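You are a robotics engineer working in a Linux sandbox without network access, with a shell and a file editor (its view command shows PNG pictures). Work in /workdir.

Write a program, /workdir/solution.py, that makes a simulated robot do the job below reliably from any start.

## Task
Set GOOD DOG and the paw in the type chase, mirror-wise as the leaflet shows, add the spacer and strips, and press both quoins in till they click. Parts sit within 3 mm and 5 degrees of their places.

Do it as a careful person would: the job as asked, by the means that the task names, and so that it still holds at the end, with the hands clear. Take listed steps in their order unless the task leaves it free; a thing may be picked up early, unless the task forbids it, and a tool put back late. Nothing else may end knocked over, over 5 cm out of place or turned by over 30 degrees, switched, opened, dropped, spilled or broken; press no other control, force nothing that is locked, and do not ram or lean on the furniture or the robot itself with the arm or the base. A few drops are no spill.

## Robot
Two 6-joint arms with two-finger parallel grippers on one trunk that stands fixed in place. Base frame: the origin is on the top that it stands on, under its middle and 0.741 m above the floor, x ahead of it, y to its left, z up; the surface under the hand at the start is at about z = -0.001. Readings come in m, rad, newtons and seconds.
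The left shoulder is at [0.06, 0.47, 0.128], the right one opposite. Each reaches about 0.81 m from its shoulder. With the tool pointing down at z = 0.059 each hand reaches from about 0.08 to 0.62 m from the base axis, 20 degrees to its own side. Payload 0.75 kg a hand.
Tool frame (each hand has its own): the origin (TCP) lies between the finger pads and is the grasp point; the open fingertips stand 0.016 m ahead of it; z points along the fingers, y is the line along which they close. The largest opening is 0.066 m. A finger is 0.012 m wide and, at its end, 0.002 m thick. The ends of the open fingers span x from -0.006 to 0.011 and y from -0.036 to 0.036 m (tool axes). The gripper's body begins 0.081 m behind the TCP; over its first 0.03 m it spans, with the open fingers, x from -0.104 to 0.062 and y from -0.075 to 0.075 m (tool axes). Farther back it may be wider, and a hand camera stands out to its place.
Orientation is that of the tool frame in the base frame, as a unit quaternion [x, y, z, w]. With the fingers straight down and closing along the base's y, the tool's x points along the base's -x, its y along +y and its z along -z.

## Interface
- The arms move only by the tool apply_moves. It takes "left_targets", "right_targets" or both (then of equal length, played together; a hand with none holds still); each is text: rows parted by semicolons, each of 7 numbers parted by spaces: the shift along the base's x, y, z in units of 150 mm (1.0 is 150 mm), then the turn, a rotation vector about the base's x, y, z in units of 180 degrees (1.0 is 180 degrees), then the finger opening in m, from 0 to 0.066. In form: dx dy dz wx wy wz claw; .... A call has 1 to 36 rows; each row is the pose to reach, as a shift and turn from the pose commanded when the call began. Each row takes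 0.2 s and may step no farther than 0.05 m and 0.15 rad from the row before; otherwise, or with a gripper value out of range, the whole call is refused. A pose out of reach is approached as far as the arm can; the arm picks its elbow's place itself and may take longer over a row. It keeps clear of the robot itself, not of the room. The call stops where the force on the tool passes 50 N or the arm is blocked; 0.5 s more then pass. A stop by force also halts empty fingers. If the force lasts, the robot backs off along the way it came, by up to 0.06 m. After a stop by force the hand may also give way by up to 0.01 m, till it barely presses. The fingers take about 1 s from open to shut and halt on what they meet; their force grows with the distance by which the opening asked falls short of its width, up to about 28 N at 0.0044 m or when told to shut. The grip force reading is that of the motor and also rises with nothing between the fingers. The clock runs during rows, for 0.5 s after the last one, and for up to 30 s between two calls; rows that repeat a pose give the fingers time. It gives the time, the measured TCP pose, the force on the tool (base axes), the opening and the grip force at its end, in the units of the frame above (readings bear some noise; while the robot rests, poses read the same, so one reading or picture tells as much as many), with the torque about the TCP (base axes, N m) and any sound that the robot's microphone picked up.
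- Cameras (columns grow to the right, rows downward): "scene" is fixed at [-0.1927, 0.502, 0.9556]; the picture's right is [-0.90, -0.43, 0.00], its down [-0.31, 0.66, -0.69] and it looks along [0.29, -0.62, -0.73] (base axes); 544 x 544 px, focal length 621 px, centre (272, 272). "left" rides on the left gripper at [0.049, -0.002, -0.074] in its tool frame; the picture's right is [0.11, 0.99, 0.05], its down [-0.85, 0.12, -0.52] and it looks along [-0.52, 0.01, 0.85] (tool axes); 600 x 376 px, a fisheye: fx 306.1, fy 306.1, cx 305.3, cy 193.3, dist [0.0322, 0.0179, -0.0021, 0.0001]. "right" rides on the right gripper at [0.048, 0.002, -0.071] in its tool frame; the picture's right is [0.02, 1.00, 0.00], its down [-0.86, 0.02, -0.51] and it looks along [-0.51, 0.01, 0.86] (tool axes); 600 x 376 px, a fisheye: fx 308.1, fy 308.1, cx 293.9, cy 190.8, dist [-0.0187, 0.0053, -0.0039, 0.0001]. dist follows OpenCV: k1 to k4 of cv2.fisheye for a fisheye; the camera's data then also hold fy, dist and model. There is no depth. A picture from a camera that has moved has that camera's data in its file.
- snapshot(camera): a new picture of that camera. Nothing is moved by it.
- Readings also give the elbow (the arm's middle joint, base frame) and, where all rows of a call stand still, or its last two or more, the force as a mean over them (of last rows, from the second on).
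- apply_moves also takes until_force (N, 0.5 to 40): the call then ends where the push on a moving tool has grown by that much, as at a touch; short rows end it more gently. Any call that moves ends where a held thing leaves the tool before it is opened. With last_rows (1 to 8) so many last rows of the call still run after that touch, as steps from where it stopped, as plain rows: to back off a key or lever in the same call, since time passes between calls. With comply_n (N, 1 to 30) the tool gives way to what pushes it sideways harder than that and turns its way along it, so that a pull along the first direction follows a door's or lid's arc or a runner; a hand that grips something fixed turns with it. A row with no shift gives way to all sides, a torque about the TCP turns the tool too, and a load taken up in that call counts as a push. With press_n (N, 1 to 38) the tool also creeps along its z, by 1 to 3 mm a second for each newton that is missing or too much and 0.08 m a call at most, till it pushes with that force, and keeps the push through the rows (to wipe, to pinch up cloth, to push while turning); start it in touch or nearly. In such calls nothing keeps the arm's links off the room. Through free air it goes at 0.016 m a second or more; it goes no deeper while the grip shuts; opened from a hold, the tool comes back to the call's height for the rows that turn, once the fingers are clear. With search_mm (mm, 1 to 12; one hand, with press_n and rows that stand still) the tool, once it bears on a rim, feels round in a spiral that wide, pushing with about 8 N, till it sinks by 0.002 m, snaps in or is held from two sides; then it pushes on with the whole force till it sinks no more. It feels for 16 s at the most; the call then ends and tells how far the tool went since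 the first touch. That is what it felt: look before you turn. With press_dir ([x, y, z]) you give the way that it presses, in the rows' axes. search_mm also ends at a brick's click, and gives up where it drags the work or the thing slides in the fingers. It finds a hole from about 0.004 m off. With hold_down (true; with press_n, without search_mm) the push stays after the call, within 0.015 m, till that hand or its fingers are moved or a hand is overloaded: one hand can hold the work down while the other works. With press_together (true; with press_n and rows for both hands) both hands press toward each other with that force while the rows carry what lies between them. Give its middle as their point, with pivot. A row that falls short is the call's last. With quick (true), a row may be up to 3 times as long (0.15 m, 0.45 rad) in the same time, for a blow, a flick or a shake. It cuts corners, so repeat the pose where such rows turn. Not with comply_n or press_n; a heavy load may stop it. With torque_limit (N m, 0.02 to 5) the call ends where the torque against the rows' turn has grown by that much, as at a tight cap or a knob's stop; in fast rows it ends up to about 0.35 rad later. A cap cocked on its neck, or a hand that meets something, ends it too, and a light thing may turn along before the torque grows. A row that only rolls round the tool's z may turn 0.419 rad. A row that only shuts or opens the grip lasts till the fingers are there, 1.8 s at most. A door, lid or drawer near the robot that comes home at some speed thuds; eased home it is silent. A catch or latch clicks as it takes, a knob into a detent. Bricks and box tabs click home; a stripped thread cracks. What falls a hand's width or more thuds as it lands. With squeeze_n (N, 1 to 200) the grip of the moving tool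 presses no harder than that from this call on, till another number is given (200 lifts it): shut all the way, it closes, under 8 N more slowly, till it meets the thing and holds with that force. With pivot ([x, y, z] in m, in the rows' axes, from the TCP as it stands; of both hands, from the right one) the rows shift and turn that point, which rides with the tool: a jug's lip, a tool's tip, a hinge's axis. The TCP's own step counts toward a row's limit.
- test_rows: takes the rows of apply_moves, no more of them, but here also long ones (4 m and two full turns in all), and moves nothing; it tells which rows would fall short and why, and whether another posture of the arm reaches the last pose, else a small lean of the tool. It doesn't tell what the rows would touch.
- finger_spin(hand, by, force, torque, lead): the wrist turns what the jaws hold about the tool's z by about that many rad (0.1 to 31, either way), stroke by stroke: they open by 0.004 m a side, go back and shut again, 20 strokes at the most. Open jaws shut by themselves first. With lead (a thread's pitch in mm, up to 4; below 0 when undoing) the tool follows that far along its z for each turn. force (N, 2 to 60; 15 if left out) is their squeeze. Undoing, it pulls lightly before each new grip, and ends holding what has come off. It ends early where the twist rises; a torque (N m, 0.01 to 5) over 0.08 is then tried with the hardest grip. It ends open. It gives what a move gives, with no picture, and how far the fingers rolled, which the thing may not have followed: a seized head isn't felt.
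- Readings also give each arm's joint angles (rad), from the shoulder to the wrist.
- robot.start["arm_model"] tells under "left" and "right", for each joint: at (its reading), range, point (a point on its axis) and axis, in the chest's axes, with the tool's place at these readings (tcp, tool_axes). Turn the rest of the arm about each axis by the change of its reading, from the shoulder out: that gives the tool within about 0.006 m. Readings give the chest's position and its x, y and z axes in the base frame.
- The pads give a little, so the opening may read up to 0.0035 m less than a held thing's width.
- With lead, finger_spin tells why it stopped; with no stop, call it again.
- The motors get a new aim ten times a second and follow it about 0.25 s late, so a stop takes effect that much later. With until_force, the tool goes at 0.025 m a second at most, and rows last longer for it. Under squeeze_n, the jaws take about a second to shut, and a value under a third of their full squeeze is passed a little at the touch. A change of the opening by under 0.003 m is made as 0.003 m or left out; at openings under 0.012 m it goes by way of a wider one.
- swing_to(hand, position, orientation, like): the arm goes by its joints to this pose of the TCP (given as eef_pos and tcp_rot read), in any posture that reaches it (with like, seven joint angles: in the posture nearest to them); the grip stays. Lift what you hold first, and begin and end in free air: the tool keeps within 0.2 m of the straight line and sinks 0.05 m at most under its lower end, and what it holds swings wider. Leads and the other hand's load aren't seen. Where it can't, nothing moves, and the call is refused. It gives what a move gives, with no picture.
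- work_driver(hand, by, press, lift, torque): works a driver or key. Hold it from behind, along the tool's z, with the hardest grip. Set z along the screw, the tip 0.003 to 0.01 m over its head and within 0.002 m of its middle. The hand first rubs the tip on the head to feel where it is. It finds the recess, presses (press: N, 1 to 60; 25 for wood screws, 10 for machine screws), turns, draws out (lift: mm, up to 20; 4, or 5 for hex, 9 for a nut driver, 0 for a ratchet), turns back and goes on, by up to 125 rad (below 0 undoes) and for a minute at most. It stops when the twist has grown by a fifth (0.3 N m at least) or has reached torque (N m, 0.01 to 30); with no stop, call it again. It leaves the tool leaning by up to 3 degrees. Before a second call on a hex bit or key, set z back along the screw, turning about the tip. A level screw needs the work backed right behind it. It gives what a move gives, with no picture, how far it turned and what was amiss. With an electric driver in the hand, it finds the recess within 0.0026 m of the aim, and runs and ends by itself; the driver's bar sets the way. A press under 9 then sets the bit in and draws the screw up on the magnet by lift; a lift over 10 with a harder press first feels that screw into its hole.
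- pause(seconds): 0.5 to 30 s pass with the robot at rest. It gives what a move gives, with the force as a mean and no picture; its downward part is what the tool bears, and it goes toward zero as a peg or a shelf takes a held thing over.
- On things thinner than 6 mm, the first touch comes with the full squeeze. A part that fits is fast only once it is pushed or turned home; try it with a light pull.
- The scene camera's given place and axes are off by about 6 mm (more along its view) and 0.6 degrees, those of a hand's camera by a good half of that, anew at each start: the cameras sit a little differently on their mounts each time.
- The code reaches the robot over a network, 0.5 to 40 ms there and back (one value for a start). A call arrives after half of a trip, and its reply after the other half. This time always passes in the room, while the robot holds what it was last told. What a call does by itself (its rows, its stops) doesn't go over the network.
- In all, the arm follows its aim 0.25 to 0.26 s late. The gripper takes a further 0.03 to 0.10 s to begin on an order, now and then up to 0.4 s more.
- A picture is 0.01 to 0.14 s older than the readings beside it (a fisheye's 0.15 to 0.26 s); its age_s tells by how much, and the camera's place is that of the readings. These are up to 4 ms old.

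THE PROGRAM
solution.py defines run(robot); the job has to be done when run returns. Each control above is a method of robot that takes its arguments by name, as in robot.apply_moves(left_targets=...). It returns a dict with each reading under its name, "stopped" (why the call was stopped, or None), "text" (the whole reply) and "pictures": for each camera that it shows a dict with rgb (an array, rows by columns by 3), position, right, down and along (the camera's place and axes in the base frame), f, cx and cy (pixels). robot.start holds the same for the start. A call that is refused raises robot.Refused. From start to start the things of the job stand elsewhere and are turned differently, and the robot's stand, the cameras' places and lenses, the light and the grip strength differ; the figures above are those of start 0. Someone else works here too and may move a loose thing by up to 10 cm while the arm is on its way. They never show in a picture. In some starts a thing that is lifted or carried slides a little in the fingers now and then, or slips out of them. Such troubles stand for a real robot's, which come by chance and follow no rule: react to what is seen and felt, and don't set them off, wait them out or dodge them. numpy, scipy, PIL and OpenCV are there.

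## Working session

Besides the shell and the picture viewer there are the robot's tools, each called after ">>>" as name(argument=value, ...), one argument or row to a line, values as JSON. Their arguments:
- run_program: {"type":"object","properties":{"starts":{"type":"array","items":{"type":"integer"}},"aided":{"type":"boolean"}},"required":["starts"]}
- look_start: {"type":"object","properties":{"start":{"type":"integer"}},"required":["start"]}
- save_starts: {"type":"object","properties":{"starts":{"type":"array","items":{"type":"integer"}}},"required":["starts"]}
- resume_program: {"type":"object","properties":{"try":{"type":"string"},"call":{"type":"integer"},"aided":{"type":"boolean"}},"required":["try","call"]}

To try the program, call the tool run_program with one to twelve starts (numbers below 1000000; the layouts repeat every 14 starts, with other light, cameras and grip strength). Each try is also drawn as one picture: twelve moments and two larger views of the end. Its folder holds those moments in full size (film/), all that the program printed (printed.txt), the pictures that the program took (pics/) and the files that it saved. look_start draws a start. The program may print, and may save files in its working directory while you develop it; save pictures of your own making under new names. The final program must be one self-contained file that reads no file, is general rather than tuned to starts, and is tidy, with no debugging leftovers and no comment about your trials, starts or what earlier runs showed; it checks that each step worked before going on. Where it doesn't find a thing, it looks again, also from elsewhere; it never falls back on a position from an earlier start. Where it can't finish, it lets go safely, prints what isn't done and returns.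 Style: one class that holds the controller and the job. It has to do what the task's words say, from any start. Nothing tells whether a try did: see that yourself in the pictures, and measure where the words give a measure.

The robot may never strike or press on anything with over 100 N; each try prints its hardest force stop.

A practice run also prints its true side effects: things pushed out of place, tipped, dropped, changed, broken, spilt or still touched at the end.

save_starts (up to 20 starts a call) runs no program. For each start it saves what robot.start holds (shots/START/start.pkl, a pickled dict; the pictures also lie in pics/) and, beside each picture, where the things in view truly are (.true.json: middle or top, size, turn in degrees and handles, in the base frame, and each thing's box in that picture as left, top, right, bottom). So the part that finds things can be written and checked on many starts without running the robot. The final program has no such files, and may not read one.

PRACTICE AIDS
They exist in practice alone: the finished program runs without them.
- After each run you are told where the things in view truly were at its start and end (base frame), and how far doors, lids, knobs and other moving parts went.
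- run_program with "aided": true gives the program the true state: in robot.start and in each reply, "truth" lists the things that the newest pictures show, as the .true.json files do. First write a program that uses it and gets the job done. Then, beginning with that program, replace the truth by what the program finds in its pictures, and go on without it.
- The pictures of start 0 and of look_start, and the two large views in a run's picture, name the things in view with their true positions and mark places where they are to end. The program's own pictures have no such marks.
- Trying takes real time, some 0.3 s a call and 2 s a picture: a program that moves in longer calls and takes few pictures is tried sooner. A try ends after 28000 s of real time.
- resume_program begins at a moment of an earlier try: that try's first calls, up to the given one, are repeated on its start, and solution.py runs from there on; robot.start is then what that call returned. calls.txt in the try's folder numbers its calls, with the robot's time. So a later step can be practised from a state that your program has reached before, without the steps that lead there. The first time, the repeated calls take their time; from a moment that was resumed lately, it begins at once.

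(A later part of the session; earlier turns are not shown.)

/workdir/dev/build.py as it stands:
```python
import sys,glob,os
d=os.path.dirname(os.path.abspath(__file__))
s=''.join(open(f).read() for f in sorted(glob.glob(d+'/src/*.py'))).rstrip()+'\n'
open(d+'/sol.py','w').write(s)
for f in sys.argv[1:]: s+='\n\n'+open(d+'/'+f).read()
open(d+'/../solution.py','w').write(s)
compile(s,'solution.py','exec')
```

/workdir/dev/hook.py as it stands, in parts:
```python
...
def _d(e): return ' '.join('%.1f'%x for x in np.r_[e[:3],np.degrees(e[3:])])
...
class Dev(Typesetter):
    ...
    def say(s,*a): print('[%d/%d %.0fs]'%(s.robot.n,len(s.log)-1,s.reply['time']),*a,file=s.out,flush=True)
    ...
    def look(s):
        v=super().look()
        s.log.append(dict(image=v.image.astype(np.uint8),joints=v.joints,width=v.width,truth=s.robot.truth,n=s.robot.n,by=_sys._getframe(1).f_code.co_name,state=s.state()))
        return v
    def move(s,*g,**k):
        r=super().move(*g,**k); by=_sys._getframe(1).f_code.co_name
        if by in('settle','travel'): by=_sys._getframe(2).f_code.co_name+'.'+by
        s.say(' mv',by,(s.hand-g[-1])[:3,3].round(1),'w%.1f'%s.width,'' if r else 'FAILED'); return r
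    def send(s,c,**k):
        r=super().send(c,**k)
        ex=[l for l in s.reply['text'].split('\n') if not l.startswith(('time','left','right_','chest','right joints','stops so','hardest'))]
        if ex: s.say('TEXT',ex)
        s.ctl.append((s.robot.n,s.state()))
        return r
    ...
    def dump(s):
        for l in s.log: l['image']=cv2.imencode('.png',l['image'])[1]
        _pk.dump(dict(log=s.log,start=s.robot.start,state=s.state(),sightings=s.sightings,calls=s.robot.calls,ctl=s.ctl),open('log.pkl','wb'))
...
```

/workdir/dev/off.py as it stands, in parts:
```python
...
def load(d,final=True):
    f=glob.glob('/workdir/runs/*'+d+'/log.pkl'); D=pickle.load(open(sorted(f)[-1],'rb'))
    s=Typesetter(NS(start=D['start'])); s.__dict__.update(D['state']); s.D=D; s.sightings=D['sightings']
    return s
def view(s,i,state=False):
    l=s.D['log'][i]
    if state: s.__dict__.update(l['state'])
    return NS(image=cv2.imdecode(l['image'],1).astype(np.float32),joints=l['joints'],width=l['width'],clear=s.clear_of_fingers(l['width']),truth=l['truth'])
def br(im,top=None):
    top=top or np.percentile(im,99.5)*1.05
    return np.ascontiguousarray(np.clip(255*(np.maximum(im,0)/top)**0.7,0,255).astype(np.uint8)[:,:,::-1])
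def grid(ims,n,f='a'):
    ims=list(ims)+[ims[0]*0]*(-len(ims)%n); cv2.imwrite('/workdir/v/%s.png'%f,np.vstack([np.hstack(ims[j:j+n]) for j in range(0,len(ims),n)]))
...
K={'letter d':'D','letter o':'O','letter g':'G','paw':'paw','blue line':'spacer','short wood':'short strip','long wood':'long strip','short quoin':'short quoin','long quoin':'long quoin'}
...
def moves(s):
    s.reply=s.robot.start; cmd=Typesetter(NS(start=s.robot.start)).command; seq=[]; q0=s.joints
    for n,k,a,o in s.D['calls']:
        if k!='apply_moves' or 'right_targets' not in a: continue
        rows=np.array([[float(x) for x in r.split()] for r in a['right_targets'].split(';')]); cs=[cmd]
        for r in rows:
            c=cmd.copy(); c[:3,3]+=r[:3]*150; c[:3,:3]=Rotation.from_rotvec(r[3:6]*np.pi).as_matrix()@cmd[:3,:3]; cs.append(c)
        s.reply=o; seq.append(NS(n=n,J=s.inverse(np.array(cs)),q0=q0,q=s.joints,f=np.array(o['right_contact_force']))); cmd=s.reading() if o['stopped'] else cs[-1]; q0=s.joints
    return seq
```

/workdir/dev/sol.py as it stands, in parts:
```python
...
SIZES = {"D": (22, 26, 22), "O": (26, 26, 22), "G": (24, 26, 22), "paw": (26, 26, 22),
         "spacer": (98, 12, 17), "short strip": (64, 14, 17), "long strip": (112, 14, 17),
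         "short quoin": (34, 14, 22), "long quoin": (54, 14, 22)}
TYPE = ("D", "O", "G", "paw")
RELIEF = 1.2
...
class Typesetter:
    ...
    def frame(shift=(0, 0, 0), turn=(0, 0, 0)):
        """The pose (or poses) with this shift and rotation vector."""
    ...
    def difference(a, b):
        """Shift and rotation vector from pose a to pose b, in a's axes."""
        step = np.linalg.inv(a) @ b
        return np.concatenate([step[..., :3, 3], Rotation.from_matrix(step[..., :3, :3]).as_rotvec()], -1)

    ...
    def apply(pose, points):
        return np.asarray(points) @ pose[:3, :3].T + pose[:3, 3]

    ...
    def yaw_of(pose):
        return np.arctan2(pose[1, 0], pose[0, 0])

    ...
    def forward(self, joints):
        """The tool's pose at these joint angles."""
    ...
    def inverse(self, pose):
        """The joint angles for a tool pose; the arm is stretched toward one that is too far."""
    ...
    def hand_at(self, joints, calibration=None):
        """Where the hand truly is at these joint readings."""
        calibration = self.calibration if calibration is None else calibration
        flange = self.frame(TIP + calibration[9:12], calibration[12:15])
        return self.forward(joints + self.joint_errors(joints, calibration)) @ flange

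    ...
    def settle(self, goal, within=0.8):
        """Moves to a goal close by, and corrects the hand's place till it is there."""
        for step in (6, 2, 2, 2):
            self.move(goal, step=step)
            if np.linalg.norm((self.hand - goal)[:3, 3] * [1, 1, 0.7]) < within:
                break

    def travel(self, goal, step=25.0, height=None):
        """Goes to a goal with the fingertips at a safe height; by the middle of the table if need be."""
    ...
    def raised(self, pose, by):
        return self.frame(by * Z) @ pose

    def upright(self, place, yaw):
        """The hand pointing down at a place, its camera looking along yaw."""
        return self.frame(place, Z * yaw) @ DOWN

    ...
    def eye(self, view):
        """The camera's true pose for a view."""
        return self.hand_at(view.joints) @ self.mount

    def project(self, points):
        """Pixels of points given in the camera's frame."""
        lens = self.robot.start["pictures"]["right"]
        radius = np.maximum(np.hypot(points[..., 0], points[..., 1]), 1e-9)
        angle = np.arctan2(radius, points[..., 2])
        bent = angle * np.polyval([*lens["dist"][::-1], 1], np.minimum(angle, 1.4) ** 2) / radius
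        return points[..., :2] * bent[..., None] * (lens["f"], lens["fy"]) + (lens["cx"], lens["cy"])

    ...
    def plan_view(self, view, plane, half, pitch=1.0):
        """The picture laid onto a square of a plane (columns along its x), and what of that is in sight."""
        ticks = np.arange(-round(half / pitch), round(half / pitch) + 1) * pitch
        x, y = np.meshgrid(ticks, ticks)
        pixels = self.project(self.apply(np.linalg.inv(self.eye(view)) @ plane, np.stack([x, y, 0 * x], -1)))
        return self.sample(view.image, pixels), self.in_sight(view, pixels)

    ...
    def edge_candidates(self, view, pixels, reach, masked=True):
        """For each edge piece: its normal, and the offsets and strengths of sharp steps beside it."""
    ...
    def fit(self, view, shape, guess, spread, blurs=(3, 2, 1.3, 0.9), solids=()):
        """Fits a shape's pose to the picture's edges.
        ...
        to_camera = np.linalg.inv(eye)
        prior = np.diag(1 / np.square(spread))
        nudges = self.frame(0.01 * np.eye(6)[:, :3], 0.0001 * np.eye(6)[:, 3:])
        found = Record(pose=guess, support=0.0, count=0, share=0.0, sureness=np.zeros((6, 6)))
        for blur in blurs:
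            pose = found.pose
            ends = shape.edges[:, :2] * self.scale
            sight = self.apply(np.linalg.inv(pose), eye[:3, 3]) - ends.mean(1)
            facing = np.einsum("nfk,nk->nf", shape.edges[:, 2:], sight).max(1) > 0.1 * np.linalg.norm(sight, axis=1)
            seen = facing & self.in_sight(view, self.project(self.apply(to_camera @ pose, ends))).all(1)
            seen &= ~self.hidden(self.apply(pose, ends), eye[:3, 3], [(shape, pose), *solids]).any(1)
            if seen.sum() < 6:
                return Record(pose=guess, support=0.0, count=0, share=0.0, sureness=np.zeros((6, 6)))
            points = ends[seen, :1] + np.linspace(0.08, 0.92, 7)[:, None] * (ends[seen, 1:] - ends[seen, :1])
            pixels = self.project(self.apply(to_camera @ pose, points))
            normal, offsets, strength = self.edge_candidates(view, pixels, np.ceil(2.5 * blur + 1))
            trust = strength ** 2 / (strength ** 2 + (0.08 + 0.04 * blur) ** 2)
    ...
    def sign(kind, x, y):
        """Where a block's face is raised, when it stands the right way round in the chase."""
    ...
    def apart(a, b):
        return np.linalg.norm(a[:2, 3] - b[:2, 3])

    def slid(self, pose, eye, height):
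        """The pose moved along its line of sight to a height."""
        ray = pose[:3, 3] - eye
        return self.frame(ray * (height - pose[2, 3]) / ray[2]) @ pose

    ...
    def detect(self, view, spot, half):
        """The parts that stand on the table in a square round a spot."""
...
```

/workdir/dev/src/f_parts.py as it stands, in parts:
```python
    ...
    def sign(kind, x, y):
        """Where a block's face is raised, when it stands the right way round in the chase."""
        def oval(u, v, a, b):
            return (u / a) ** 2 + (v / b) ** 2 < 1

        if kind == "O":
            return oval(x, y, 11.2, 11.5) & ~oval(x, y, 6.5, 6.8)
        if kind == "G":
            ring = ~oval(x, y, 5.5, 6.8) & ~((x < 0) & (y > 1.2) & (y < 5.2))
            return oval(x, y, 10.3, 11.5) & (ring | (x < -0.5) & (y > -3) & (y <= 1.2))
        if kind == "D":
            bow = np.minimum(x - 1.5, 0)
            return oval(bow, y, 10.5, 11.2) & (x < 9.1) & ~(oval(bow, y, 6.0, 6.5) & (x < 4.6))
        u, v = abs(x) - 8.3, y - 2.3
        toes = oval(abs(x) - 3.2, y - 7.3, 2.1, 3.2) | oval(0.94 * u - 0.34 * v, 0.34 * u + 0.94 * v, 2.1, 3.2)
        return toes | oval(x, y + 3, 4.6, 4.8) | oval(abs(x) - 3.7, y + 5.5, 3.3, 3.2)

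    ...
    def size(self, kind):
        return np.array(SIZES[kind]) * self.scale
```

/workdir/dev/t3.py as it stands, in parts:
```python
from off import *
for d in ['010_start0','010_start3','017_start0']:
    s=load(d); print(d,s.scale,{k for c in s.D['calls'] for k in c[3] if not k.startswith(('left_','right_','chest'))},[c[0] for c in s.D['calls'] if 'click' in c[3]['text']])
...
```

>>> resume_program(
  try="010_start0",
  call=578,
  aided=true,
)

```text
start 0: the program ran to its end; ended at 1023 s after 52 calls; force stops 0; side effects: none; picture: runs/018_start0/film.png
truly, at the start (base frame, m): letter d block middle [0.051, -0.312, 0.011], turned -123.0 degrees; letter o block middle [0.186, -0.051, 0.011], turned 4.0 degrees; letter o block middle [0.133, -0.235, 0.011], turned 125.0 degrees; letter g block middle [0.165, 0.053, 0.011], turned -81.0 degrees; paw type block middle [0.085, -0.152, 0.011], turned 91.0 degrees; letter g block middle [0.233, 0.0, 0.011], turned -164.0 degrees; letter o block middle [0.109, -0.053, 0.011], turned -102.0 degrees; letter d block middle [0.232, -0.398, 0.011], turned -2.0 degrees; blue line spacer middle [0.334, 0.039, 0.008], turned -100.0 degrees; short wooden strip middle [0.196, -0.267, 0.008], turned -66.0 degrees; long wooden strip middle [0.39, 0.029, 0.008], turned -82.0 degrees; short quoin middle [0.391, -0.221, 0.011], turned -68.0 degrees; long quoin middle [0.31, -0.426, 0.011], turned -102.0 degrees; carousel deck middle [0.322, 0.398, 0.093], turned -93.0 degrees; carousel ceiling middle [0.431, 0.577, 0.015], turned -93.0 degrees; carousel pole middle [0.243, 0.55, 0.061], turned -93.0 degrees
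truly, at the end (base frame, m): letter d block middle [0.287, -0.165, 0.018], turned -93.0 degrees; letter o block middle [0.329, -0.113, 0.018], turned -93.0 degrees; letter o block middle [0.328, -0.14, 0.018], turned 87.0 degrees; letter g block middle [0.29, -0.114, 0.018], turned -93.0 degrees; paw type block middle [0.291, -0.088, 0.018], turned -93.0 degrees; letter g block middle [0.327, -0.166, 0.018], turned -93.0 degrees; letter o block middle [0.289, -0.14, 0.018], turned -93.0 degrees; letter d block middle [0.331, -0.089, 0.018], turned -93.0 degrees; blue line spacer middle [0.309, -0.127, 0.014], turned -93.0 degrees; short wooden strip middle [0.306, -0.185, 0.014], turned -3.0 degrees; long wooden strip middle [0.268, -0.132, 0.014], turned -93.0 degrees; short quoin middle [0.305, -0.2, 0.017], turned -93.0 degrees; long quoin middle [0.253, -0.127, 0.017], turned -92.0 degrees; carousel deck middle [0.322, 0.398, 0.093], turned -93.0 degrees; carousel ceiling middle [0.431, 0.577, 0.015], turned -93.0 degrees; carousel pole middle [0.243, 0.55, 0.061], turned -93.0 degrees
real 47 cpu 1 looks 16
```

```bash
cd /workdir; cat runs/018*/trace.txt | cut -c1-260
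```

```text
[1/-1 956s]  mv main.travel [3.7 2.2 4.1] w19.7 
[2/-1 958s]  mv main.settle [2.5 1.5 3.2] w19.7 
[3/-1 960s]  mv main.settle [2.1 0.1 3.4] w19.7 
[4/-1 962s]  mv main.settle [2.6 0.7 3.3] w19.7 
[5/-1 964s]  mv main.settle [1.5 0.9 0.6] w19.7 
[6/-1 965s]  mv main.settle [1.8 1.5 2.2] w19.7 
[7/-1 966s]  mv main.settle [0.9 0.7 1. ] w19.7 
[8/-1 968s]  mv main.settle [0.7 0.6 0.4] w19.7 
[9/-1 969s]  mv main.settle [ 0.7  0.4 -0.1] w19.7 
[10/-1 972s]  mv main [0.4 1.  1.5] w19.7 
[12/0 973s] 5 [0.62 1.22 0.39] [0.2, -0.1, 7.4] ['stopped', 'text', 'time', 'stops so far', 'truth', 'pictures']
[13/1 973s] [([0.305, -0.2, 0.018], 1, [0.007, 0.03])]
[14/1 975s] 10 [0.72 1.32 0.39] [-1.5, -2.1, 13.5] ['stopped', 'text', 'time', 'stops so far', 'truth', 'pictures']
[15/2 975s] [([0.305, -0.2, 0.018], 1, [0.006, 0.03])]
[16/2 977s] 16 [0.94 1.62 0.38] [-2.6, -2.0, 18.3] ['stopped', 'text', 'time', 'stops so far', 'truth', 'pictures']
[17/3 977s] [([0.305, -0.2, 0.018], 2, [0.006, 0.03])]
[18/3 978s] TEXT ['heard: snap']
[18/3 978s] 22 [ 0.45  1.93 -0.62] [-4.2, -4.0, 24.2] ['stopped', 'text', 'time', 'heard', 'stops so far', 'truth', 'pictures']
[19/4 978s] [([0.305, -0.2, 0.017], 3, [0.005, 0.029])]
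[20/4 980s] 28 [ 0.45  1.87 -0.65] [-3.7, -4.0, 26.6] ['stopped', 'text', 'time', 'stops so far', 'truth', 'pictures']
[21/5 980s] [([0.305, -0.2, 0.017], 3, [0.005, 0.029])]
[22/5 982s] 34 [ 0.5   1.93 -0.73] [-8.2, -8.0, 36.6] ['stopped', 'text', 'time', 'stops so far', 'truth', 'pictures']
[23/6 982s] [([0.305, -0.2, 0.017], 4, [0.005, 0.029])]
[24/6 983s] up [-2.9 -4.5 17.1] [ -0.05  -1.76 -20.31]
[25/6 985s]  mv look_at.travel [1.1 2.7 6.2] w19.7 
[26/7 985s] meas inspect short quoin ('0.99/1.00', '0.1 0.0 -0.0 0.0 0.0 0.0')
[26/7 985s] [([0.305, -0.2, 0.017], 0, [0.006, 0.028])]
[27/7 990s]  mv main.travel [-0.8  1.6  3.2] w30.8 
[28/7 991s]  mv main.settle [ 2.7 -0.2  3.2] w30.8 
[29/7 994s]  mv main.settle [-0.6 -0.   3. ] w30.8 
[30/7 995s]  mv main.settle [ 0.6 -0.3  2.7] w30.8 
[31/7 997s]  mv main.settle [-0.7 -0.8  3. ] w30.8 
[32/7 999s]  mv main.settle [ 0.5 -0.6  2.7] w30.8 
[33/7 1001s]  mv main.settle [-0.4 -0.4  3.9] w30.8 
[34/7 1003s]  mv main.settle [-1.1 -1.3  2.1] w30.8 
[35/7 1004s]  mv main.settle [ 0.5 -1.5  2. ] w30.8 
[36/7 1006s]  mv main [-0.4  0.   1.6] w30.8 
[38/8 1008s] 5 [-0.12  0.65  0.07] [0.2, -1.6, 6.8] ['stopped', 'text', 'time', 'stops so far', 'truth', 'pictures']
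[39/9 1008s] [([0.253, -0.126, 0.018], 0, [0.006, 0.03])]
[40/9 1010s] 10 [-0.12  0.65  0.07] [-0.2, -1.2, 13.8] ['stopped', 'text', 'time', 'stops so far', 'truth', 'pictures']
[41/10 1010s] [([0.253, -0.126, 0.018], 0, [0.006, 0.03])]
[42/10 1012s] 16 [-0.06  0.62 -0.01] [-0.9, -2.8, 19.4] ['stopped', 'text', 'time', 'stops so far', 'truth', 'pictures']
[43/11 1012s] [([0.253, -0.126, 0.018], 0, [0.006, 0.029])]
[44/11 1013s] 22 [ 0.15  1.19 -0.01] [-4.7, -6.6, 23.2] ['stopped', 'text', 'time', 'stops so far', 'truth', 'pictures']
[45/12 1013s] [([0.253, -0.126, 0.018], 0, [0.006, 0.029])]
[46/12 1015s] TEXT ['heard: snap']
[46/12 1015s] 28 [-0.52  1.49 -0.5 ] [-5.3, -9.4, 30.4] ['stopped', 'text', 'time', 'heard', 'stops so far', 'truth', 'pictures']
[47/13 1015s] [([0.253, -0.127, 0.017], 0, [0.005, 0.028])]
[48/13 1017s] 34 [-0.5   1.75 -0.54] [-6.5, -9.6, 36.1] ['stopped', 'text', 'time', 'stops so far', 'truth', 'pictures']
[49/14 1017s] [([0.253, -0.127, 0.017], 0, [0.005, 0.028])]
[50/14 1018s] up [-0.3 -5.8 11.7] [  2.63  -1.91 -23.43]
[51/14 1023s]  mv look_at.travel [1.4 5.8 9.6] w30.8 
[52/15 1023s] meas inspect long quoin ('0.93/1.00', '-0.1 -0.1 -0.2 0.0 0.0 0.5')
[52/15 1023s] [([0.253, -0.127, 0.017], 0, [0.006, 0.028])]
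```

```bash
cd /workdir/dev
cat > t.py <<'E'
from off import *
s=load('018_start0'); print(repr([c[3]['heard'] for c in s.D['calls'] if 'heard' in c[3]]))
for nm in ('010_start0','010_start3'):
    s=load(nm); M=moves(s); C={c[0]:c[3] for c in s.D['calls']}
    T=[];E=[];L=[]
    for m in M:
        o=C[m.n]
        if o['stopped']: continue
        P=s.forward(m.q); J=[]
        for k in range(6):
            Q=s.forward(m.q+1e-5*np.eye(6)[k]); J.append(np.r_[(Q-P)[:3,3]/1000,Rotation.from_matrix(Q[:3,:3]@P[:3,:3].T).as_rotvec()]/1e-5)
        T.append(np.array(J)@np.r_[o.get('right_mean force',o['right_contact_force']),o['right_ft_torque']]); E.append(m.q-m.J[-1]); L.append(s.load(m.q))
    T,E,L=map(np.array,(T,E,L))
    for k in range(6):
        A=np.c_[E[:,k],L[:,k],np.ones(len(E))]; c=np.linalg.lstsq(A,T[:,k],rcond=None)[0]
        print(nm,k,c,'res',(A@c-T[:,k]).std().round(3),'sd',T[:,k].std().round(3))
E
python3 t.py
```

```text
['snap', 'snap']
010_start0 0 [8.47 0.   0.  ] res 0.299 sd 0.302
010_start0 1 [53.6  -0.31 -0.35] res 0.9 sd 1.096
010_start0 2 [94.81 -0.27 -0.42] res 1.345 sd 1.702
010_start0 3 [ 1.52  0.23 -0.01] res 0.152 sd 0.156
010_start0 4 [-7.81  0.4  -0.03] res 0.918 sd 0.923
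010_start0 5 [0.02 0.   0.  ] res 0.04 sd 0.04
010_start3 0 [23.61  0.    0.03] res 0.294 sd 0.308
010_start3 1 [53.47 -0.01 -0.77] res 0.688 sd 0.958
010_start3 2 [131.52  -1.32   0.52] res 0.978 sd 1.361
010_start3 3 [ 0.08  0.19 -0.  ] res 0.136 sd 0.14
010_start3 4 [-16.74   1.2   -0.04] res 0.844 sd 0.853
010_start3 5 [0.16 0.   0.  ] res 0.037 sd 0.037
```

```bash
cd /workdir/dev; cat > t3.py <<'E'
from off import *
import copy
acc={k:[] for k in TYPE}
for nm in ('010_start0','010_start3'):
    s=load(nm)
    L=s.D['log']
    for i,l in enumerate(L):
        if l['by']!='approach': continue
        v=view(s,i,True); tip=s.apply(s.hand_at(v.joints),40*Z)
        t=min(v.truth,key=lambda t:np.linalg.norm(np.array(t['centre'])*1000-tip))
        kind=[K[k] for k in K if k in t['name']][0]
        if kind not in TYPE: continue
        f=[p for p in s.detect(v,tip,60) if s.apart(p.pose,s.frame(tip))<15][0]
        yaw=s.yaw_of(f.pose); k=round((np.radians(t['yaw'])-yaw)/(np.pi/2))
        pose=f.pose@s.frame(turn=Z*k*np.pi/2)
        box=copy.copy(s.shapes[kind]); h=np.array(SIZES[kind])/2
        e=box.edges; box.edges=e[(abs(e[:,:2,:2].mean(1))>h[:2]-0.01).any(1)]
        g=s.fit(v,box,pose,(3,3,3,.003,.003,.05),(2,1.3,.9,.9))
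        print(nm,i,kind,k%4,'%.2f %.2f'%(f.support,g.support),s.difference(pose,g.pose)[:3],'z',(g.pose[2,3]-11*s.scale-s.table).round(1),'d %.0f'%f.distance,t['size'], round(s.scale,3))
        im,_=s.plan_view(v,g.pose@s.frame(Z*(11+RELIEF)*s.scale),15*s.scale,0.1*s.scale)
        acc[kind].append(im[::-1]/s.white*100)
pickle.dump(acc,open('gl.pkl','wb'))
ims=[]
for kind in TYPE:
    m=np.mean(acc[kind],0); im=cv2.resize(br(m),None,fx=1.6,fy=1.6,interpolation=cv2.INTER_CUBIC)
    x,y=np.meshgrid(*[((np.arange(len(im))+.5)/1.6-.5-150)/10]*2)
    for c in cv2.findContours(np.uint8(s.sign(kind,x,-y)),cv2.RETR_LIST,cv2.CHAIN_APPROX_NONE)[0]:
        for p in c[::6,0]: im[p[1],p[0]]=(0,255,0)
    ims.append(im)
grid(ims,2)
E
python3 t3.py
```

```text
010_start0 23 D 0 0.87 0.81 [ 0.11  0.05 -0.41] z -2.0 d 137 [0.023, 0.027, 0.024] 1.037
010_start0 26 O 0 0.77 0.74 [ 0.03 -0.09 -0.36] z -2.1 d 133 [0.027, 0.027, 0.024] 1.037
010_start0 29 O 0 0.78 0.69 [ 0.1   0.13 -0.85] z -2.8 d 136 [0.027, 0.027, 0.024] 1.037
010_start0 32 G 0 0.80 0.74 [ 0.12 -0.25 -1.5 ] z -3.3 d 135 [0.025, 0.027, 0.024] 1.037
010_start0 38 paw 0 0.78 0.90 [ 0.09  0.05 -1.03] z -2.2 d 136 [0.027, 0.027, 0.024] 1.037
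010_start0 41 G 0 0.79 0.67 [-0.14 -0.1  -1.09] z -2.6 d 137 [0.025, 0.027, 0.024] 1.037
010_start0 44 O 2 0.92 0.84 [ 0.02  0.01 -0.31] z -3.2 d 141 [0.027, 0.027, 0.024] 1.037
010_start0 47 D 0 0.86 0.78 [ 0.2  -0.12 -0.22] z -1.2 d 138 [0.023, 0.027, 0.024] 1.037
010_start3 22 D 0 0.70 0.62 [-0.02  0.06 -2.01] z -2.5 d 135 [0.024, 0.028, 0.025] 1.078
010_start3 25 O 2 0.75 0.63 [-0.01 -0.   -0.78] z -2.2 d 135 [0.028, 0.028, 0.025] 1.078
010_start3 28 O 0 0.78 0.63 [ 0.01 -0.09 -0.61] z -2.4 d 134 [0.028, 0.028, 0.025] 1.078
010_start3 31 G 0 0.78 0.64 [ 0.15 -0.13 -0.92] z -3.3 d 133 [0.026, 0.028, 0.025] 1.078
010_start3 37 paw 0 0.73 0.87 [ 0.05  0.03 -0.92] z -0.7 d 133 [0.028, 0.028, 0.025] 1.078
010_start3 40 G 0 0.83 0.73 [0.08 0.06 0.53] z 0.7 d 134 [0.026, 0.028, 0.025] 1.078
010_start3 43 O 0 0.74 0.62 [-0.2   0.05  0.13] z -1.9 d 135 [0.028, 0.028, 0.025] 1.078
010_start3 46 D 0 0.74 0.69 [-0.08  0.   -0.63] z -0.4 d 133 [0.024, 0.028, 0.025] 1.078
```

View /workdir/v/a.png

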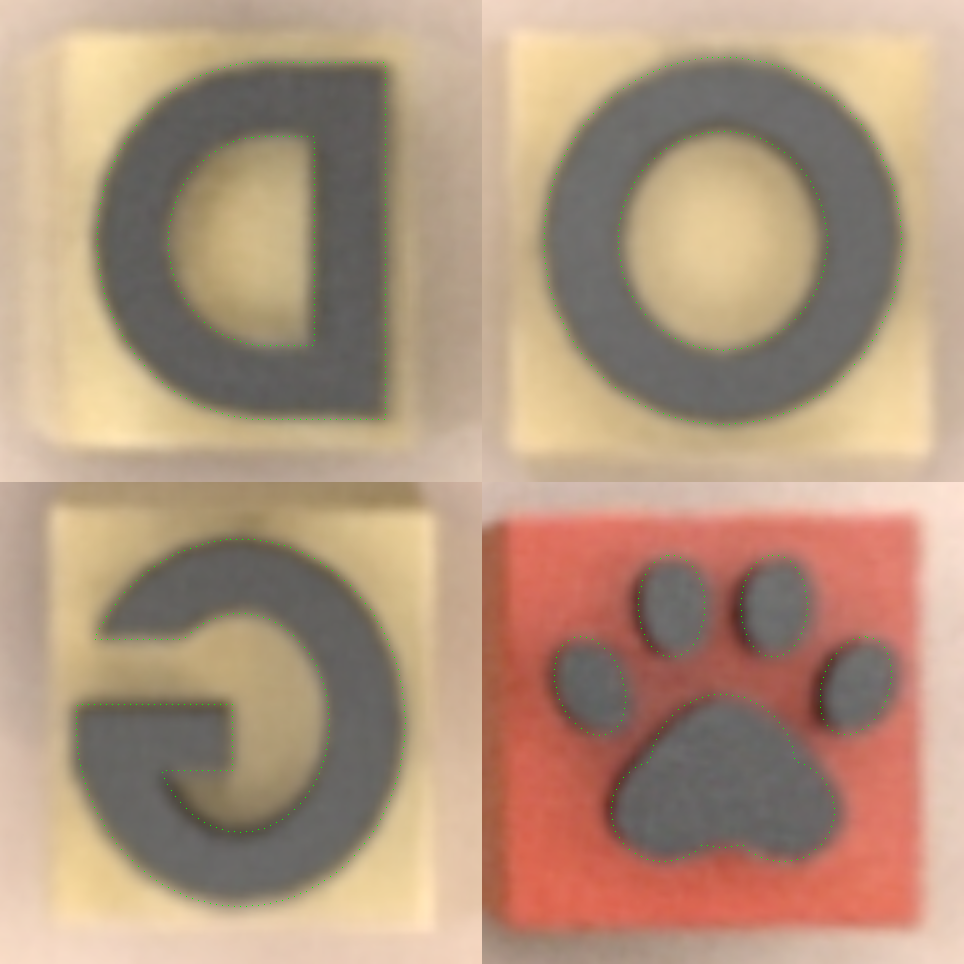

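```bash
cd /workdir/dev; cat > t.py <<'E'
from off import *
import json
from scipy.optimize import linprog
rows=[]
for d in glob.glob('/workdir/shots/*'):
    r={}
    for f in glob.glob(d+'/pics/*.true.json'):
        J=json.load(open(f)); J=J if isinstance(J,list) else J.get('things',J)
        for t in J:
            if 'size' in t:
                sz=t['size']; sz=sorted(sz[:2])+[sz[2]]
                for k in range(3): r[(t['name'],k)]=sz[k]*1000
    rows.append(r)
keys=sorted({k for r in rows for k in r if 'carousel' not in k[0]}); print(len(rows),{k[0] for r in rows for k in r})
n=len(keys); A=[];b=[]
for i,r in enumerate(rows):
    for k,v in r.items():
        if k not in keys: continue
        a=np.zeros(n+len(rows)); a[keys.index(k)]=1; a[n+i]=1
        A+=[a,-a]; b+=[np.log(v+.51),-np.log(v-.51)]
e=np.zeros((1,n+len(rows))); e[0,keys.index(('long wooden strip',1))]=1
for j,k in enumerate(keys):
    o=[]
    for sg in (1,-1):
        c=np.zeros(n+len(rows)); c[j]=sg
        r=linprog(c,A,b,e,[np.log(112)],bounds=(None,None)); o.append(np.exp(r.x[j]) if r.success else np.nan)
    print(k,np.round(o,2))
E
python3 t.py
```

```text
54 {'paw type block', 'carousel ceiling', 'letter o block', 'long wooden strip', 'carousel deck', 'long quoin', 'letter d block', 'blue line spacer', 'red card dog', 'short quoin', 'carousel pole', 'leaflet', 'letter g block', 'short wooden strip', 'green card dog', 'blue card dog'}
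('blue card dog', 0) [nan nan]
('blue card dog', 1) [nan nan]
('blue card dog', 2) [nan nan]
('blue line spacer', 0) [nan nan]
('blue line spacer', 1) [nan nan]
('blue line spacer', 2) [nan nan]
('green card dog', 0) [nan nan]
('green card dog', 1) [nan nan]
('green card dog', 2) [nan nan]
('leaflet', 0) [nan nan]
('leaflet', 1) [nan nan]
('leaflet', 2) [nan nan]
('letter d block', 0) [nan nan]
('letter d block', 1) [nan nan]
('letter d block', 2) [nan nan]
('letter g block', 0) [nan nan]
('letter g block', 1) [nan nan]
('letter g block', 2) [nan nan]
('letter o block', 0) [nan nan]
('letter o block', 1) [nan nan]
('letter o block', 2) [nan nan]
('long quoin', 0) [nan nan]
('long quoin', 1) [nan nan]
('long quoin', 2) [nan nan]
('long wooden strip', 0) [nan nan]
('long wooden strip', 1) [nan nan]
('long wooden strip', 2) [nan nan]
('paw type block', 0) [nan nan]
('paw type block', 1) [nan nan]
('paw type block', 2) [nan nan]
('red card dog', 0) [nan nan]
('red card dog', 1) [nan nan]
('red card dog', 2) [nan nan]
('short quoin', 0) [nan nan]
('short quoin', 1) [nan nan]
('short quoin', 2) [nan nan]
('short wooden strip', 0) [nan nan]
('short wooden strip', 1) [nan nan]
('short wooden strip', 2) [nan nan]
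```

```bash
cd /workdir/dev; sed -i "s/if 'carousel' not in k\[0\]/if not any(w in k[0] for w in ('carousel','dog','leaflet'))/; s/; print(len(rows).*//" t.py; python3 t.py | tr '\n' ' '
```

```text
('blue line spacer', 0) [11.9  12.13] ('blue line spacer', 1) [97.68 98.09] ('blue line spacer', 2) [16.83 17.08] ('letter d block', 0) [21.87 22.04] ('letter d block', 1) [25.83 26.22] ('letter d block', 2) [23.14 23.36] ('letter g block', 0) [23.81 24.13] ('letter g block', 1) [25.83 26.22] ('letter g block', 2) [23.14 23.36] ('letter o block', 0) [25.83 26.22] ('letter o block', 1) [25.83 26.22] ('letter o block', 2) [23.14 23.36] ('long quoin', 0) [13.81 14.07] ('long quoin', 1) [53.84 54.14] ('long quoin', 2) [21.87 22.04] ('long wooden strip', 0) [13.81 14.07] ('long wooden strip', 1) [112. 112.] ('long wooden strip', 2) [16.83 17.08] ('paw type block', 0) [25.83 26.22] ('paw type block', 1) [25.83 26.22] ('paw type block', 2) [23.14 23.36] ('short quoin', 0) [13.81 14.07] ('short quoin', 1) [33.83 34.22] ('short quoin', 2) [21.87 22.04] ('short wooden strip', 0) [13.81 14.07] ('short wooden strip', 1) [63.65 64.22] ('short wooden strip', 2) [16.83 17.08] 
```

```bash
cd /workdir; grep -h "SET" runs/010_*/trace.txt; grep -A45 "FILL G" runs/010_start3/trace.txt | head -48 | cut -c1-100
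```

```text
[90/25 145s] SET D 0.2 -0.2 -0.6 -0.1 0.1 0.4
[126/28 208s] SET O -0.3 0.0 -1.7 -0.0 0.1 0.5
[171/31 280s] SET O 0.1 0.2 -2.2 -0.1 -0.2 0.2
[214/34 353s] SET G -0.1 -0.5 -1.4 -0.1 -0.0 0.6
[258/37 424s] SET spacer 0.2 -0.2 -0.4 0.0 -0.1 0.0
[303/40 504s] SET paw 0.0 -0.0 -1.0 0.2 0.2 -0.0
[347/43 576s] SET G -0.0 0.0 -1.2 0.0 0.0 0.3
[387/46 645s] SET O -0.2 -0.4 -1.6 0.1 -0.1 0.1
[428/49 714s] SET D 0.2 -0.0 -0.3 -0.0 0.0 0.3
[480/52 800s] SET short strip 0.0 -0.0 -0.4 -0.0 -0.0 0.1
[532/55 885s] SET long strip 0.4 -0.1 -0.3 0.0 -0.0 -0.1
[554/58 914s] SET short quoin 0.3 0.0 0.4 -0.0 0.0 0.1
[578/61 953s] SET long quoin 0.2 -0.5 0.4 0.0 0.1 0.1
[87/24 141s] SET D 0.7 -0.3 -0.7 -0.0 0.3 0.3
[127/27 206s] SET O -0.2 -0.6 -2.1 -0.2 -0.3 -0.4
[164/30 270s] SET O -0.3 -0.0 -2.0 -0.3 -0.1 0.6
[202/33 336s] SET G 0.0 0.1 -1.7 -0.1 -0.1 0.8
[246/36 406s] SET spacer 1.2 -0.2 0.4 0.0 0.0 0.2
[287/39 481s] SET paw 0.3 0.1 -0.7 0.0 0.1 -0.1
[331/42 555s] SET G 0.1 0.0 -1.4 0.1 -0.0 0.3
[374/45 624s] SET O 1.0 0.3 -2.2 -0.0 -0.1 -0.2
[420/48 698s] SET D 0.3 0.1 -0.7 -0.0 -0.1 -0.5
[475/51 788s] SET short strip 0.3 0.1 -0.3 -0.1 -0.1 0.1
[529/54 876s] SET long strip 0.2 0.0 -0.5 0.0 -0.0 0.1
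[548/57 903s] SET short quoin 0.2 0.3 0.5 -0.0 0.0 0.2
[569/60 939s] SET long quoin -0.4 -0.4 0.2 -0.0 0.0 -0.2
[164/30 270s] FILL G
[164/30 270s] plan G [248. -84.   5.] cost 0.9 tilt 0 yaw 97 clear 106
[165/30 273s]  mv approach.travel [-1.8 -1.1 -4.1] w66.0 
[166/31 273s] meas approach G ('0.78/1.00', '0.0 -0.0 -0.1 0.0 -0.1 -0.1')
[166/31 273s] plan G [246. -85.   3.] cost 0.9 tilt 0 yaw 98 clear 104
[167/31 275s]  mv pick.settle [-0.2 -0.4  0.9] w40.0 
[168/31 276s]  mv pick.settle [0.4 0.1 0.8] w40.0 
[170/31 280s]  mv pick [0.3 1.6 1.5] w24.8 
[171/31 284s]  mv lay.travel [0.6 0.8 0.5] w24.8 
[173/32 285s]  mv lay.settle [-1.  -1.8 -2.2] w24.8 
[174/32 287s]  mv lay.settle [1.7 0.1 1.7] w24.8 
[175/32 288s]  mv lay.settle [0.9 0.7 1. ] w24.8 
[176/32 289s]  mv lay.settle [-2.1 -1.  -1.7] w24.8 
[177/32 291s]  mv lay [-1.4  0.  -0.9] w24.8 
[178/32 293s]  mv lay [ 0.3 -1.3  0.4] w24.8 
[180/32 296s]  mv let_go [1.5 1.6 2.9] w29.8 
[181/32 300s]  mv push.travel [ 1.4  0.3 -0.2] w65.7 
[182/32 301s]  mv push.settle [-2.4 -1.5 -2.5] w65.7 
[183/32 303s]  mv push.settle [ 0.1 -0.1 -0.1] w65.7 
[184/32 304s]  mv push.settle [-1.6 -1.3 -2.2] w65.7 
[185/32 306s]  mv push.settle [1.8 1.5 3.6] w65.7 
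[186/32 307s]  mv push.settle [-1.3  0.1 -2.5] w65.7 
[187/32 308s]  mv push.settle [3.1 0.6 3.1] w65.7 
[188/32 310s]  mv push [-1.7  0.5 -1.4] w66.0 
[189/32 312s]  mv push [0.  0.  0.7] w65.7 
[190/32 316s]  mv push.travel [ 0.4  0.8 -0. ] w65.7 
[191/32 318s]  mv push.settle [-2.6  0.1 -2.1] w65.7 
[192/32 319s]  mv push.settle [ 1.6 -0.   2.7] w65.7 
[193/32 320s]  mv push.settle [-1.3 -1.6 -2.7] w65.7 
[194/32 322s]  mv push.settle [ 0.2  1.5 -0. ] w65.7 
[195/32 323s]  mv push.settle [-1.8 -1.9 -1.6] w65.7 
[196/32 325s]  mv push.settle [0.8 1.9 0.7] w65.7 
[197/32 326s]  mv push.settle [-0.9  0.2 -0.1] w65.7 
[198/32 327s]  mv push.settle [-0.2 -1.1  0. ] w65.7 
[199/32 330s]  mv push [ 2.1 -2.2  0.3] w65.7 
[200/32 332s]  mv push [ 1.9 -0.7  1.6] w65.7 
[201/32 336s]  mv look_at.travel [ 0.5  0.7 -0. ] w65.7 
[202/33 336s] meas inspect G ('0.82/1.00', '0.0 0.1 -1.7 -0.1 -0.1 0.8')
[202/33 336s] SET G 0.0 0.1 -1.7 -0.1 -0.1 0.8
[202/33 336s] FILL spacer
[202/33 336s] plan spacer [376.  37.   1.] cost 1.3 tilt 12 yaw 90 clear 84
[203/33 339s]  mv approach.travel [-0.5 -0.1  1.7] w65.7 
[204/34 339s] meas approach spacer ('0.95/0.73', '0.9 2.0 0.6 -0.0 0.1 -0.0')
[204/34 339s] plan spacer [374.  38.   2.] cost 1.3 tilt 12 yaw 90 clear 85
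[205/34 341s]  mv pick.settle [-1.7 -1.6 -4.2] w26.7 
[206/34 342s]  mv pick.settle [0.1 0.7 1.1] w26.7 
--
[287/39 481s] FILL G
```

```bash
cd /workdir/dev; cat > t3.py <<'E'
from off import *
import copy
acc={k:[] for k in TYPE}
for nm in ('010_start0','010_start3'):
    s=load(nm)
    L=s.D['log']
    for i,l in enumerate(L):
        if l['by']!='approach': continue
        v=view(s,i,True); tip=s.apply(s.hand_at(v.joints),40*Z)
        t=min(v.truth,key=lambda t:np.linalg.norm(np.array(t['centre'])*1000-tip))
        kind=[K[k] for k in K if k in t['name']][0]
        if kind not in TYPE: continue
        f=[p for p in s.detect(v,tip,60) if s.apart(p.pose,s.frame(tip))<15][0]
        eye=s.eye(v); pose=s.slid(f.pose,eye[:3,3],s.calibration[17]+(11-6.2)*s.scale); sh=s.shapes[kind]
        pose=s.fit(v,sh,pose,(1,1,.01,.003,.003,.02),(1.3,.9)).pose
        ends=sh.edges[:,:2]*s.scale; sight=s.apply(np.linalg.inv(pose),eye[:3,3])-ends.mean(1)
        ok=(np.einsum("nfk,nk->nf",sh.edges[:,2:],sight).max(1)>0.1*np.linalg.norm(sight,axis=1))&(ends[:,:,2].min(1)>10)
        P=ends[ok,:1]+np.linspace(.08,.92,7)[:,None]*(ends[ok,1:]-ends[ok,:1]); T=np.linalg.inv(eye)@pose
        px=s.project(s.apply(T,P)); n,o,st=s.edge_candidates(v,px,2.5)
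        d=P[:,-1]-P[:,0]; out=np.cross(Z,d); out/=np.linalg.norm(out,axis=1)[:,None]
        g=((s.project(s.apply(T,P[:,3]+out))-px[:,3])*n).sum(1)
        Q=(P[:,3]+out*(o[:,0]/g)[:,None])/s.scale
        acc[kind].append(np.c_[Q,out,o[:,0]/g][st[:,0]>0.15])
for kind in TYPE:
    A=np.vstack(acc[kind]); h=np.array(SIZES[kind])/2
    bx=abs(A[:,0])>h[0]-.6; by=abs(A[:,1])>h[1]-.6
    print(kind,'box',np.median(abs(A[bx&(abs(A[:,3])>.9),0])).round(2),np.median(abs(A[by&(abs(A[:,4])>.9),1])).round(2))
    A=A[~bx&~by]; x,y=A[:,0],A[:,1]; r=np.hypot(x,y)
    def ell(m,a,b,x0=0):
        q=least_squares(lambda p:(np.hypot((x[m]-p[2])/p[0],y[m]/p[1])-1)*b,[a,b,x0],loss='soft_l1',f_scale=.1); return q.x,np.median(abs(q.fun)).round(2)
    if kind=='O': print(ell(r>9,11,11),ell(r<9,6,6))
    if kind=='G': m=(x>0)|(y>6)|(y<-4); print(ell(m&(r>9),10,11),ell(m&(r<8)&(r>4),6,6),np.median(y[(x<-6)&(x>-9)&(abs(y-5.2)<1)]),np.median(y[(x<-2)&(x>-9)&(abs(y-1.2)<1)]),np.median(y[(x<-1)&(x>-4)&(abs(y+3)<1)]),np.median(x[(abs(x+.5)<1)&(abs(y+1)<2)]))
    if kind=='D': m=x<1; print(ell(m&(r>8),10,11,1),ell(m&(r<8),6,6,1),np.median(x[(x>8.3)&(abs(y)<10)]),np.median(x[(abs(x-4.6)<.8)&(abs(y)<5.5)]),np.median(abs(y[(x>1)&(abs(y)>10.3)])),np.median(abs(y[(x>1)&(x<4)&(abs(abs(y)-6.5)<1)])))
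    if kind=='paw':
        for c in ((3.2,7.3),(8.3,2.3),(0,-1),(3.7,-5.5)):
            m=np.hypot(abs(x)-c[0],y-c[1])<3.9; B=np.c_[A[m,3]*np.sign(x[m]),A[m,4],np.ones(m.sum())]; print(c,np.linalg.lstsq(B,A[m,6],rcond=None)[0])
E
python3 t3.py
```

```text
D box 10.94 12.89
(array([10.02, 10.84,  0.94]), np.float64(0.06)) (array([151106.84,    863.48, 151102.15]), np.float64(0.0)) 9.116903493626719 4.278109214778 11.051340617911329 6.372452404339829
O box 12.95 12.97
(array([10.97, 11.25, -0.07]), np.float64(0.11)) (array([ 5.95,  6.6 , -0.13]), np.float64(0.09))
G box 12.01 13.02
(array([10.27, 11.25,  0.01]), np.float64(0.1)) (array([5.27, 6.62, 0.09]), np.float64(0.1)) 5.10881908093944 1.2840049085015766 -2.8397492805627307 -0.4411404113147943
paw box 13.1 12.85
(3.2, 7.3) [ 0.02 -0.07  0.05]
(8.3, 2.3) [-0.05 -0.03  0.14]
(0, -1) [ 0.08  0.29 -0.37]
(3.7, -5.5) [-0.03  0.2   0.16]
```

```bash
cd /workdir/dev; python3 - <<'E'
import re
p='src/f_parts.py'; t=open(p).read()
t=t.replace("oval(x, y, 11.2, 11.5) & ~oval(x, y, 6.5, 6.8)","oval(x, y, 10.9, 11.3) & ~oval(x, y, 6.1, 6.6)")
t=t.replace("~oval(x, y, 5.5, 6.8)","~oval(x, y, 5.3, 6.6)").replace("oval(x, y, 10.3, 11.5)","oval(x, y, 10.2, 11.3)")
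t=t.replace("oval(bow, y, 10.5, 11.2) & (x < 9.1) & ~(oval(bow, y, 6.0, 6.5) & (x < 4.6))","oval(bow, y, 10.5, 11.1) & (x < 9.1) & ~(oval(bow, y, 6.0, 6.4) & (x < 4.4))")
open(p,'w').write(t)
E
cat > x3.py <<'E'
def tr(s,name): return [(t['centre'],t['tilt'],t['foot_top_z']) for t in s.robot.truth if name in t['name']]
def jac(s,q):
    P=s.hand_at(q); return np.array([(s.hand_at(q+1e-5*e)-P)[:3,3]/1e-5/1000 for e in np.eye(6)])
def main(s):
    for slot,yaw in zip(s.slots[-2:],(np.pi/2,0)):
        slot.seen=slot.pose
        s.opening=s.size(slot.kind)[0]*0.55
        top=s.upright(s.apply(s.chase,slot.seen[:3,3]+Z*12*s.scale),s.yaw_of(s.chase)+np.pi/2+yaw)
        s.travel(s.raised(top,15)); s.settle(s.raised(top,10)); s.settle(s.raised(top,4)); s.move(top,step=2,free=False)
        c0=s.inverse(s.command); J=jac(s,s.joints); s.say(J[:,2])
        for f in (8,16,24,30,36,0):
            s.send([s.forward(c0-J[:,2]*f/np.array([150,430,400,60,130,60]))]*4); s.say(f,_d(s.difference(top,s.hand)),s.reply['right_mean force'],s.reply['right_ft_torque'],1000*(s.joints-s.inverse(s.command)))
        s.look(); s.say(tr(s,slot.kind))
        s.move(s.raised(top,20))
E
python3 build.py hook.py st.py x3.py
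```

```text
(no output)
```

>>> resume_program(
  try="010_start0",
  call=578,
  aided=true,
)

```text
start 0: the program ran to its end; ended at 1009 s after 36 calls; force stops 0; side effects: none; picture: runs/019_start0/film.png
truly, at the start (base frame, m): letter d block middle [0.051, -0.312, 0.011], turned -123.0 degrees; letter o block middle [0.186, -0.051, 0.011], turned 4.0 degrees; letter o block middle [0.133, -0.235, 0.011], turned 125.0 degrees; letter g block middle [0.165, 0.053, 0.011], turned -81.0 degrees; paw type block middle [0.085, -0.152, 0.011], turned 91.0 degrees; letter g block middle [0.233, 0.0, 0.011], turned -164.0 degrees; letter o block middle [0.109, -0.053, 0.011], turned -102.0 degrees; letter d block middle [0.232, -0.398, 0.011], turned -2.0 degrees; blue line spacer middle [0.334, 0.039, 0.008], turned -100.0 degrees; short wooden strip middle [0.196, -0.267, 0.008], turned -66.0 degrees; long wooden strip middle [0.39, 0.029, 0.008], turned -82.0 degrees; short quoin middle [0.391, -0.221, 0.011], turned -68.0 degrees; long quoin middle [0.31, -0.426, 0.011], turned -102.0 degrees; carousel deck middle [0.322, 0.398, 0.093], turned -93.0 degrees; carousel ceiling middle [0.431, 0.577, 0.015], turned -93.0 degrees; carousel pole middle [0.243, 0.55, 0.061], turned -93.0 degrees
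truly, at the end (base frame, m): letter d block middle [0.287, -0.165, 0.018], turned -93.0 degrees; letter o block middle [0.329, -0.113, 0.018], turned -93.0 degrees; letter o block middle [0.328, -0.14, 0.018], turned 87.0 degrees; letter g block middle [0.29, -0.114, 0.018], turned -93.0 degrees; paw type block middle [0.291, -0.088, 0.018], turned -93.0 degrees; letter g block middle [0.327, -0.166, 0.018], turned -93.0 degrees; letter o block middle [0.289, -0.14, 0.018], turned -93.0 degrees; letter d block middle [0.331, -0.089, 0.018], turned -93.0 degrees; blue line spacer middle [0.309, -0.127, 0.014], turned -93.0 degrees; long wooden strip middle [0.268, -0.132, 0.014], turned -93.0 degrees; long quoin middle [0.253, -0.127, 0.017], turned -93.0 degrees; carousel deck middle [0.322, 0.398, 0.093], turned -93.0 degrees; carousel ceiling middle [0.431, 0.577, 0.015], turned -93.0 degrees; carousel pole middle [0.243, 0.55, 0.061], turned -93.0 degrees; carousel pole middle [0.245, 0.587, 0.061], turned -93.0 degrees; leaflet middle [0.595, 0.383, 0.132], turned -93.0 degrees
real 31 cpu 0 looks 2
```

```bash
cd /workdir; grep -v settle runs/019*/trace.txt | cut -c1-260
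```

```text
[1/-1 956s]  mv main.travel [3.7 2.2 4.1] w19.7 
[10/-1 971s]  mv main [ 1.8 -0.2  1.2] w19.7 
[10/-1 971s] [ 0.   -0.37 -0.25 -0.    0.   -0.  ]
[11/-1 972s] 8 0.3 -1.7 -0.4 0.4 0.1 -0.3 [1.75, 2.54, 11.1] [-0.2, 0.2, -0.1] [  8.25  -0.42 -22.02 -12.85  15.86   5.84]
[12/-1 974s] 16 0.3 -1.7 -0.4 0.4 0.2 -0.3 [-0.16, 0.12, 14.59] [0.1, 0.03, -0.03] [  9.22  -6.03 -28.76 -15.32  18.85   7.78]
[13/-1 975s] 24 0.3 -1.7 -0.4 0.4 0.2 -0.5 [0.98, 1.63, 17.75] [-0.06, 0.08, -0.04] [  9.31 -14.05 -32.02 -16.18  16.34   5.39]
[14/-1 976s] 30 0.3 -1.6 -0.3 0.4 0.2 -0.2 [-0.75, -0.74, 20.98] [0.19, 0.03, -0.09] [  9.43 -17.96 -37.22 -16.18  18.9   10.85]
[15/-1 978s] 36 0.4 -1.5 -0.3 0.4 0.2 -0.3 [1.75, 2.59, 24.01] [0.09, 0.03, -0.03] [  9.47 -23.56 -40.29 -16.55  18.67   8.08]
[16/-1 979s] 0 0.6 -1.7 -0.4 0.6 0.2 -0.3 [3.57, 4.73, 9.44] [-0.19, 0.24, -0.03] [ 10.35   4.89 -14.82 -17.53  13.86  10.92]
[17/0 979s] [([0.305, -0.2, 0.018], 1, [0.006, 0.03])]
[18/0 980s]  mv main [0.6 0.2 1.5] w19.7 
[19/0 985s]  mv main.travel [-2.4  1.8  1.2] w30.8 
[28/0 1000s]  mv main [-0.5 -0.7  0.7] w30.8 
[28/0 1000s] [ 0.   -0.4  -0.26  0.    0.    0.  ]
[29/0 1001s] 8 0.7 -0.9 -0.4 0.0 0.1 0.2 [2.17, 3.88, 11.71] [-0.27, 0.19, -0.02] [ -5.01   3.39 -32.98   7.81  38.45 -11.98]
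[30/0 1002s] 16 0.6 -0.7 -0.4 0.0 0.1 0.2 [1.17, 2.36, 15.03] [-0.23, 0.23, -0.07] [ -5.    -3.37 -39.08   8.27  38.93 -12.01]
[31/0 1004s] 24 0.6 -0.7 -0.3 0.0 -0.1 0.2 [0.27, 0.54, 21.47] [0.28, 0.12, -0.07] [ -3.11 -11.45 -42.91   4.43  36.93  -7.78]
[32/0 1005s] 30 0.5 -0.8 -0.3 0.0 -0.1 -0.2 [0.41, 0.2, 23.71] [0.18, 0.13, -0.02] [ -3.23 -17.37 -46.16   4.76  36.57 -13.88]
[33/0 1006s] TEXT ['heard: snap']
[33/0 1006s] 36 0.7 -1.0 0.7 0.0 -0.1 -0.1 [0.7, 0.73, 26.82] [0.0, 0.26, -0.04] [ -3.02 -21.97 -47.57   4.89  33.33 -13.3 ]
[34/0 1008s] 0 0.6 -1.8 0.8 0.3 -0.1 -0.1 [0.06, -1.04, 3.82] [0.25, -0.07, 0.03] [ -3.13  11.87 -24.93   0.91  36.16 -12.5 ]
[35/1 1008s] [([0.253, -0.127, 0.017], 0, [0.006, 0.028])]
[36/1 1009s]  mv main [ 1.7 -0.8 -1. ] w30.8 
```

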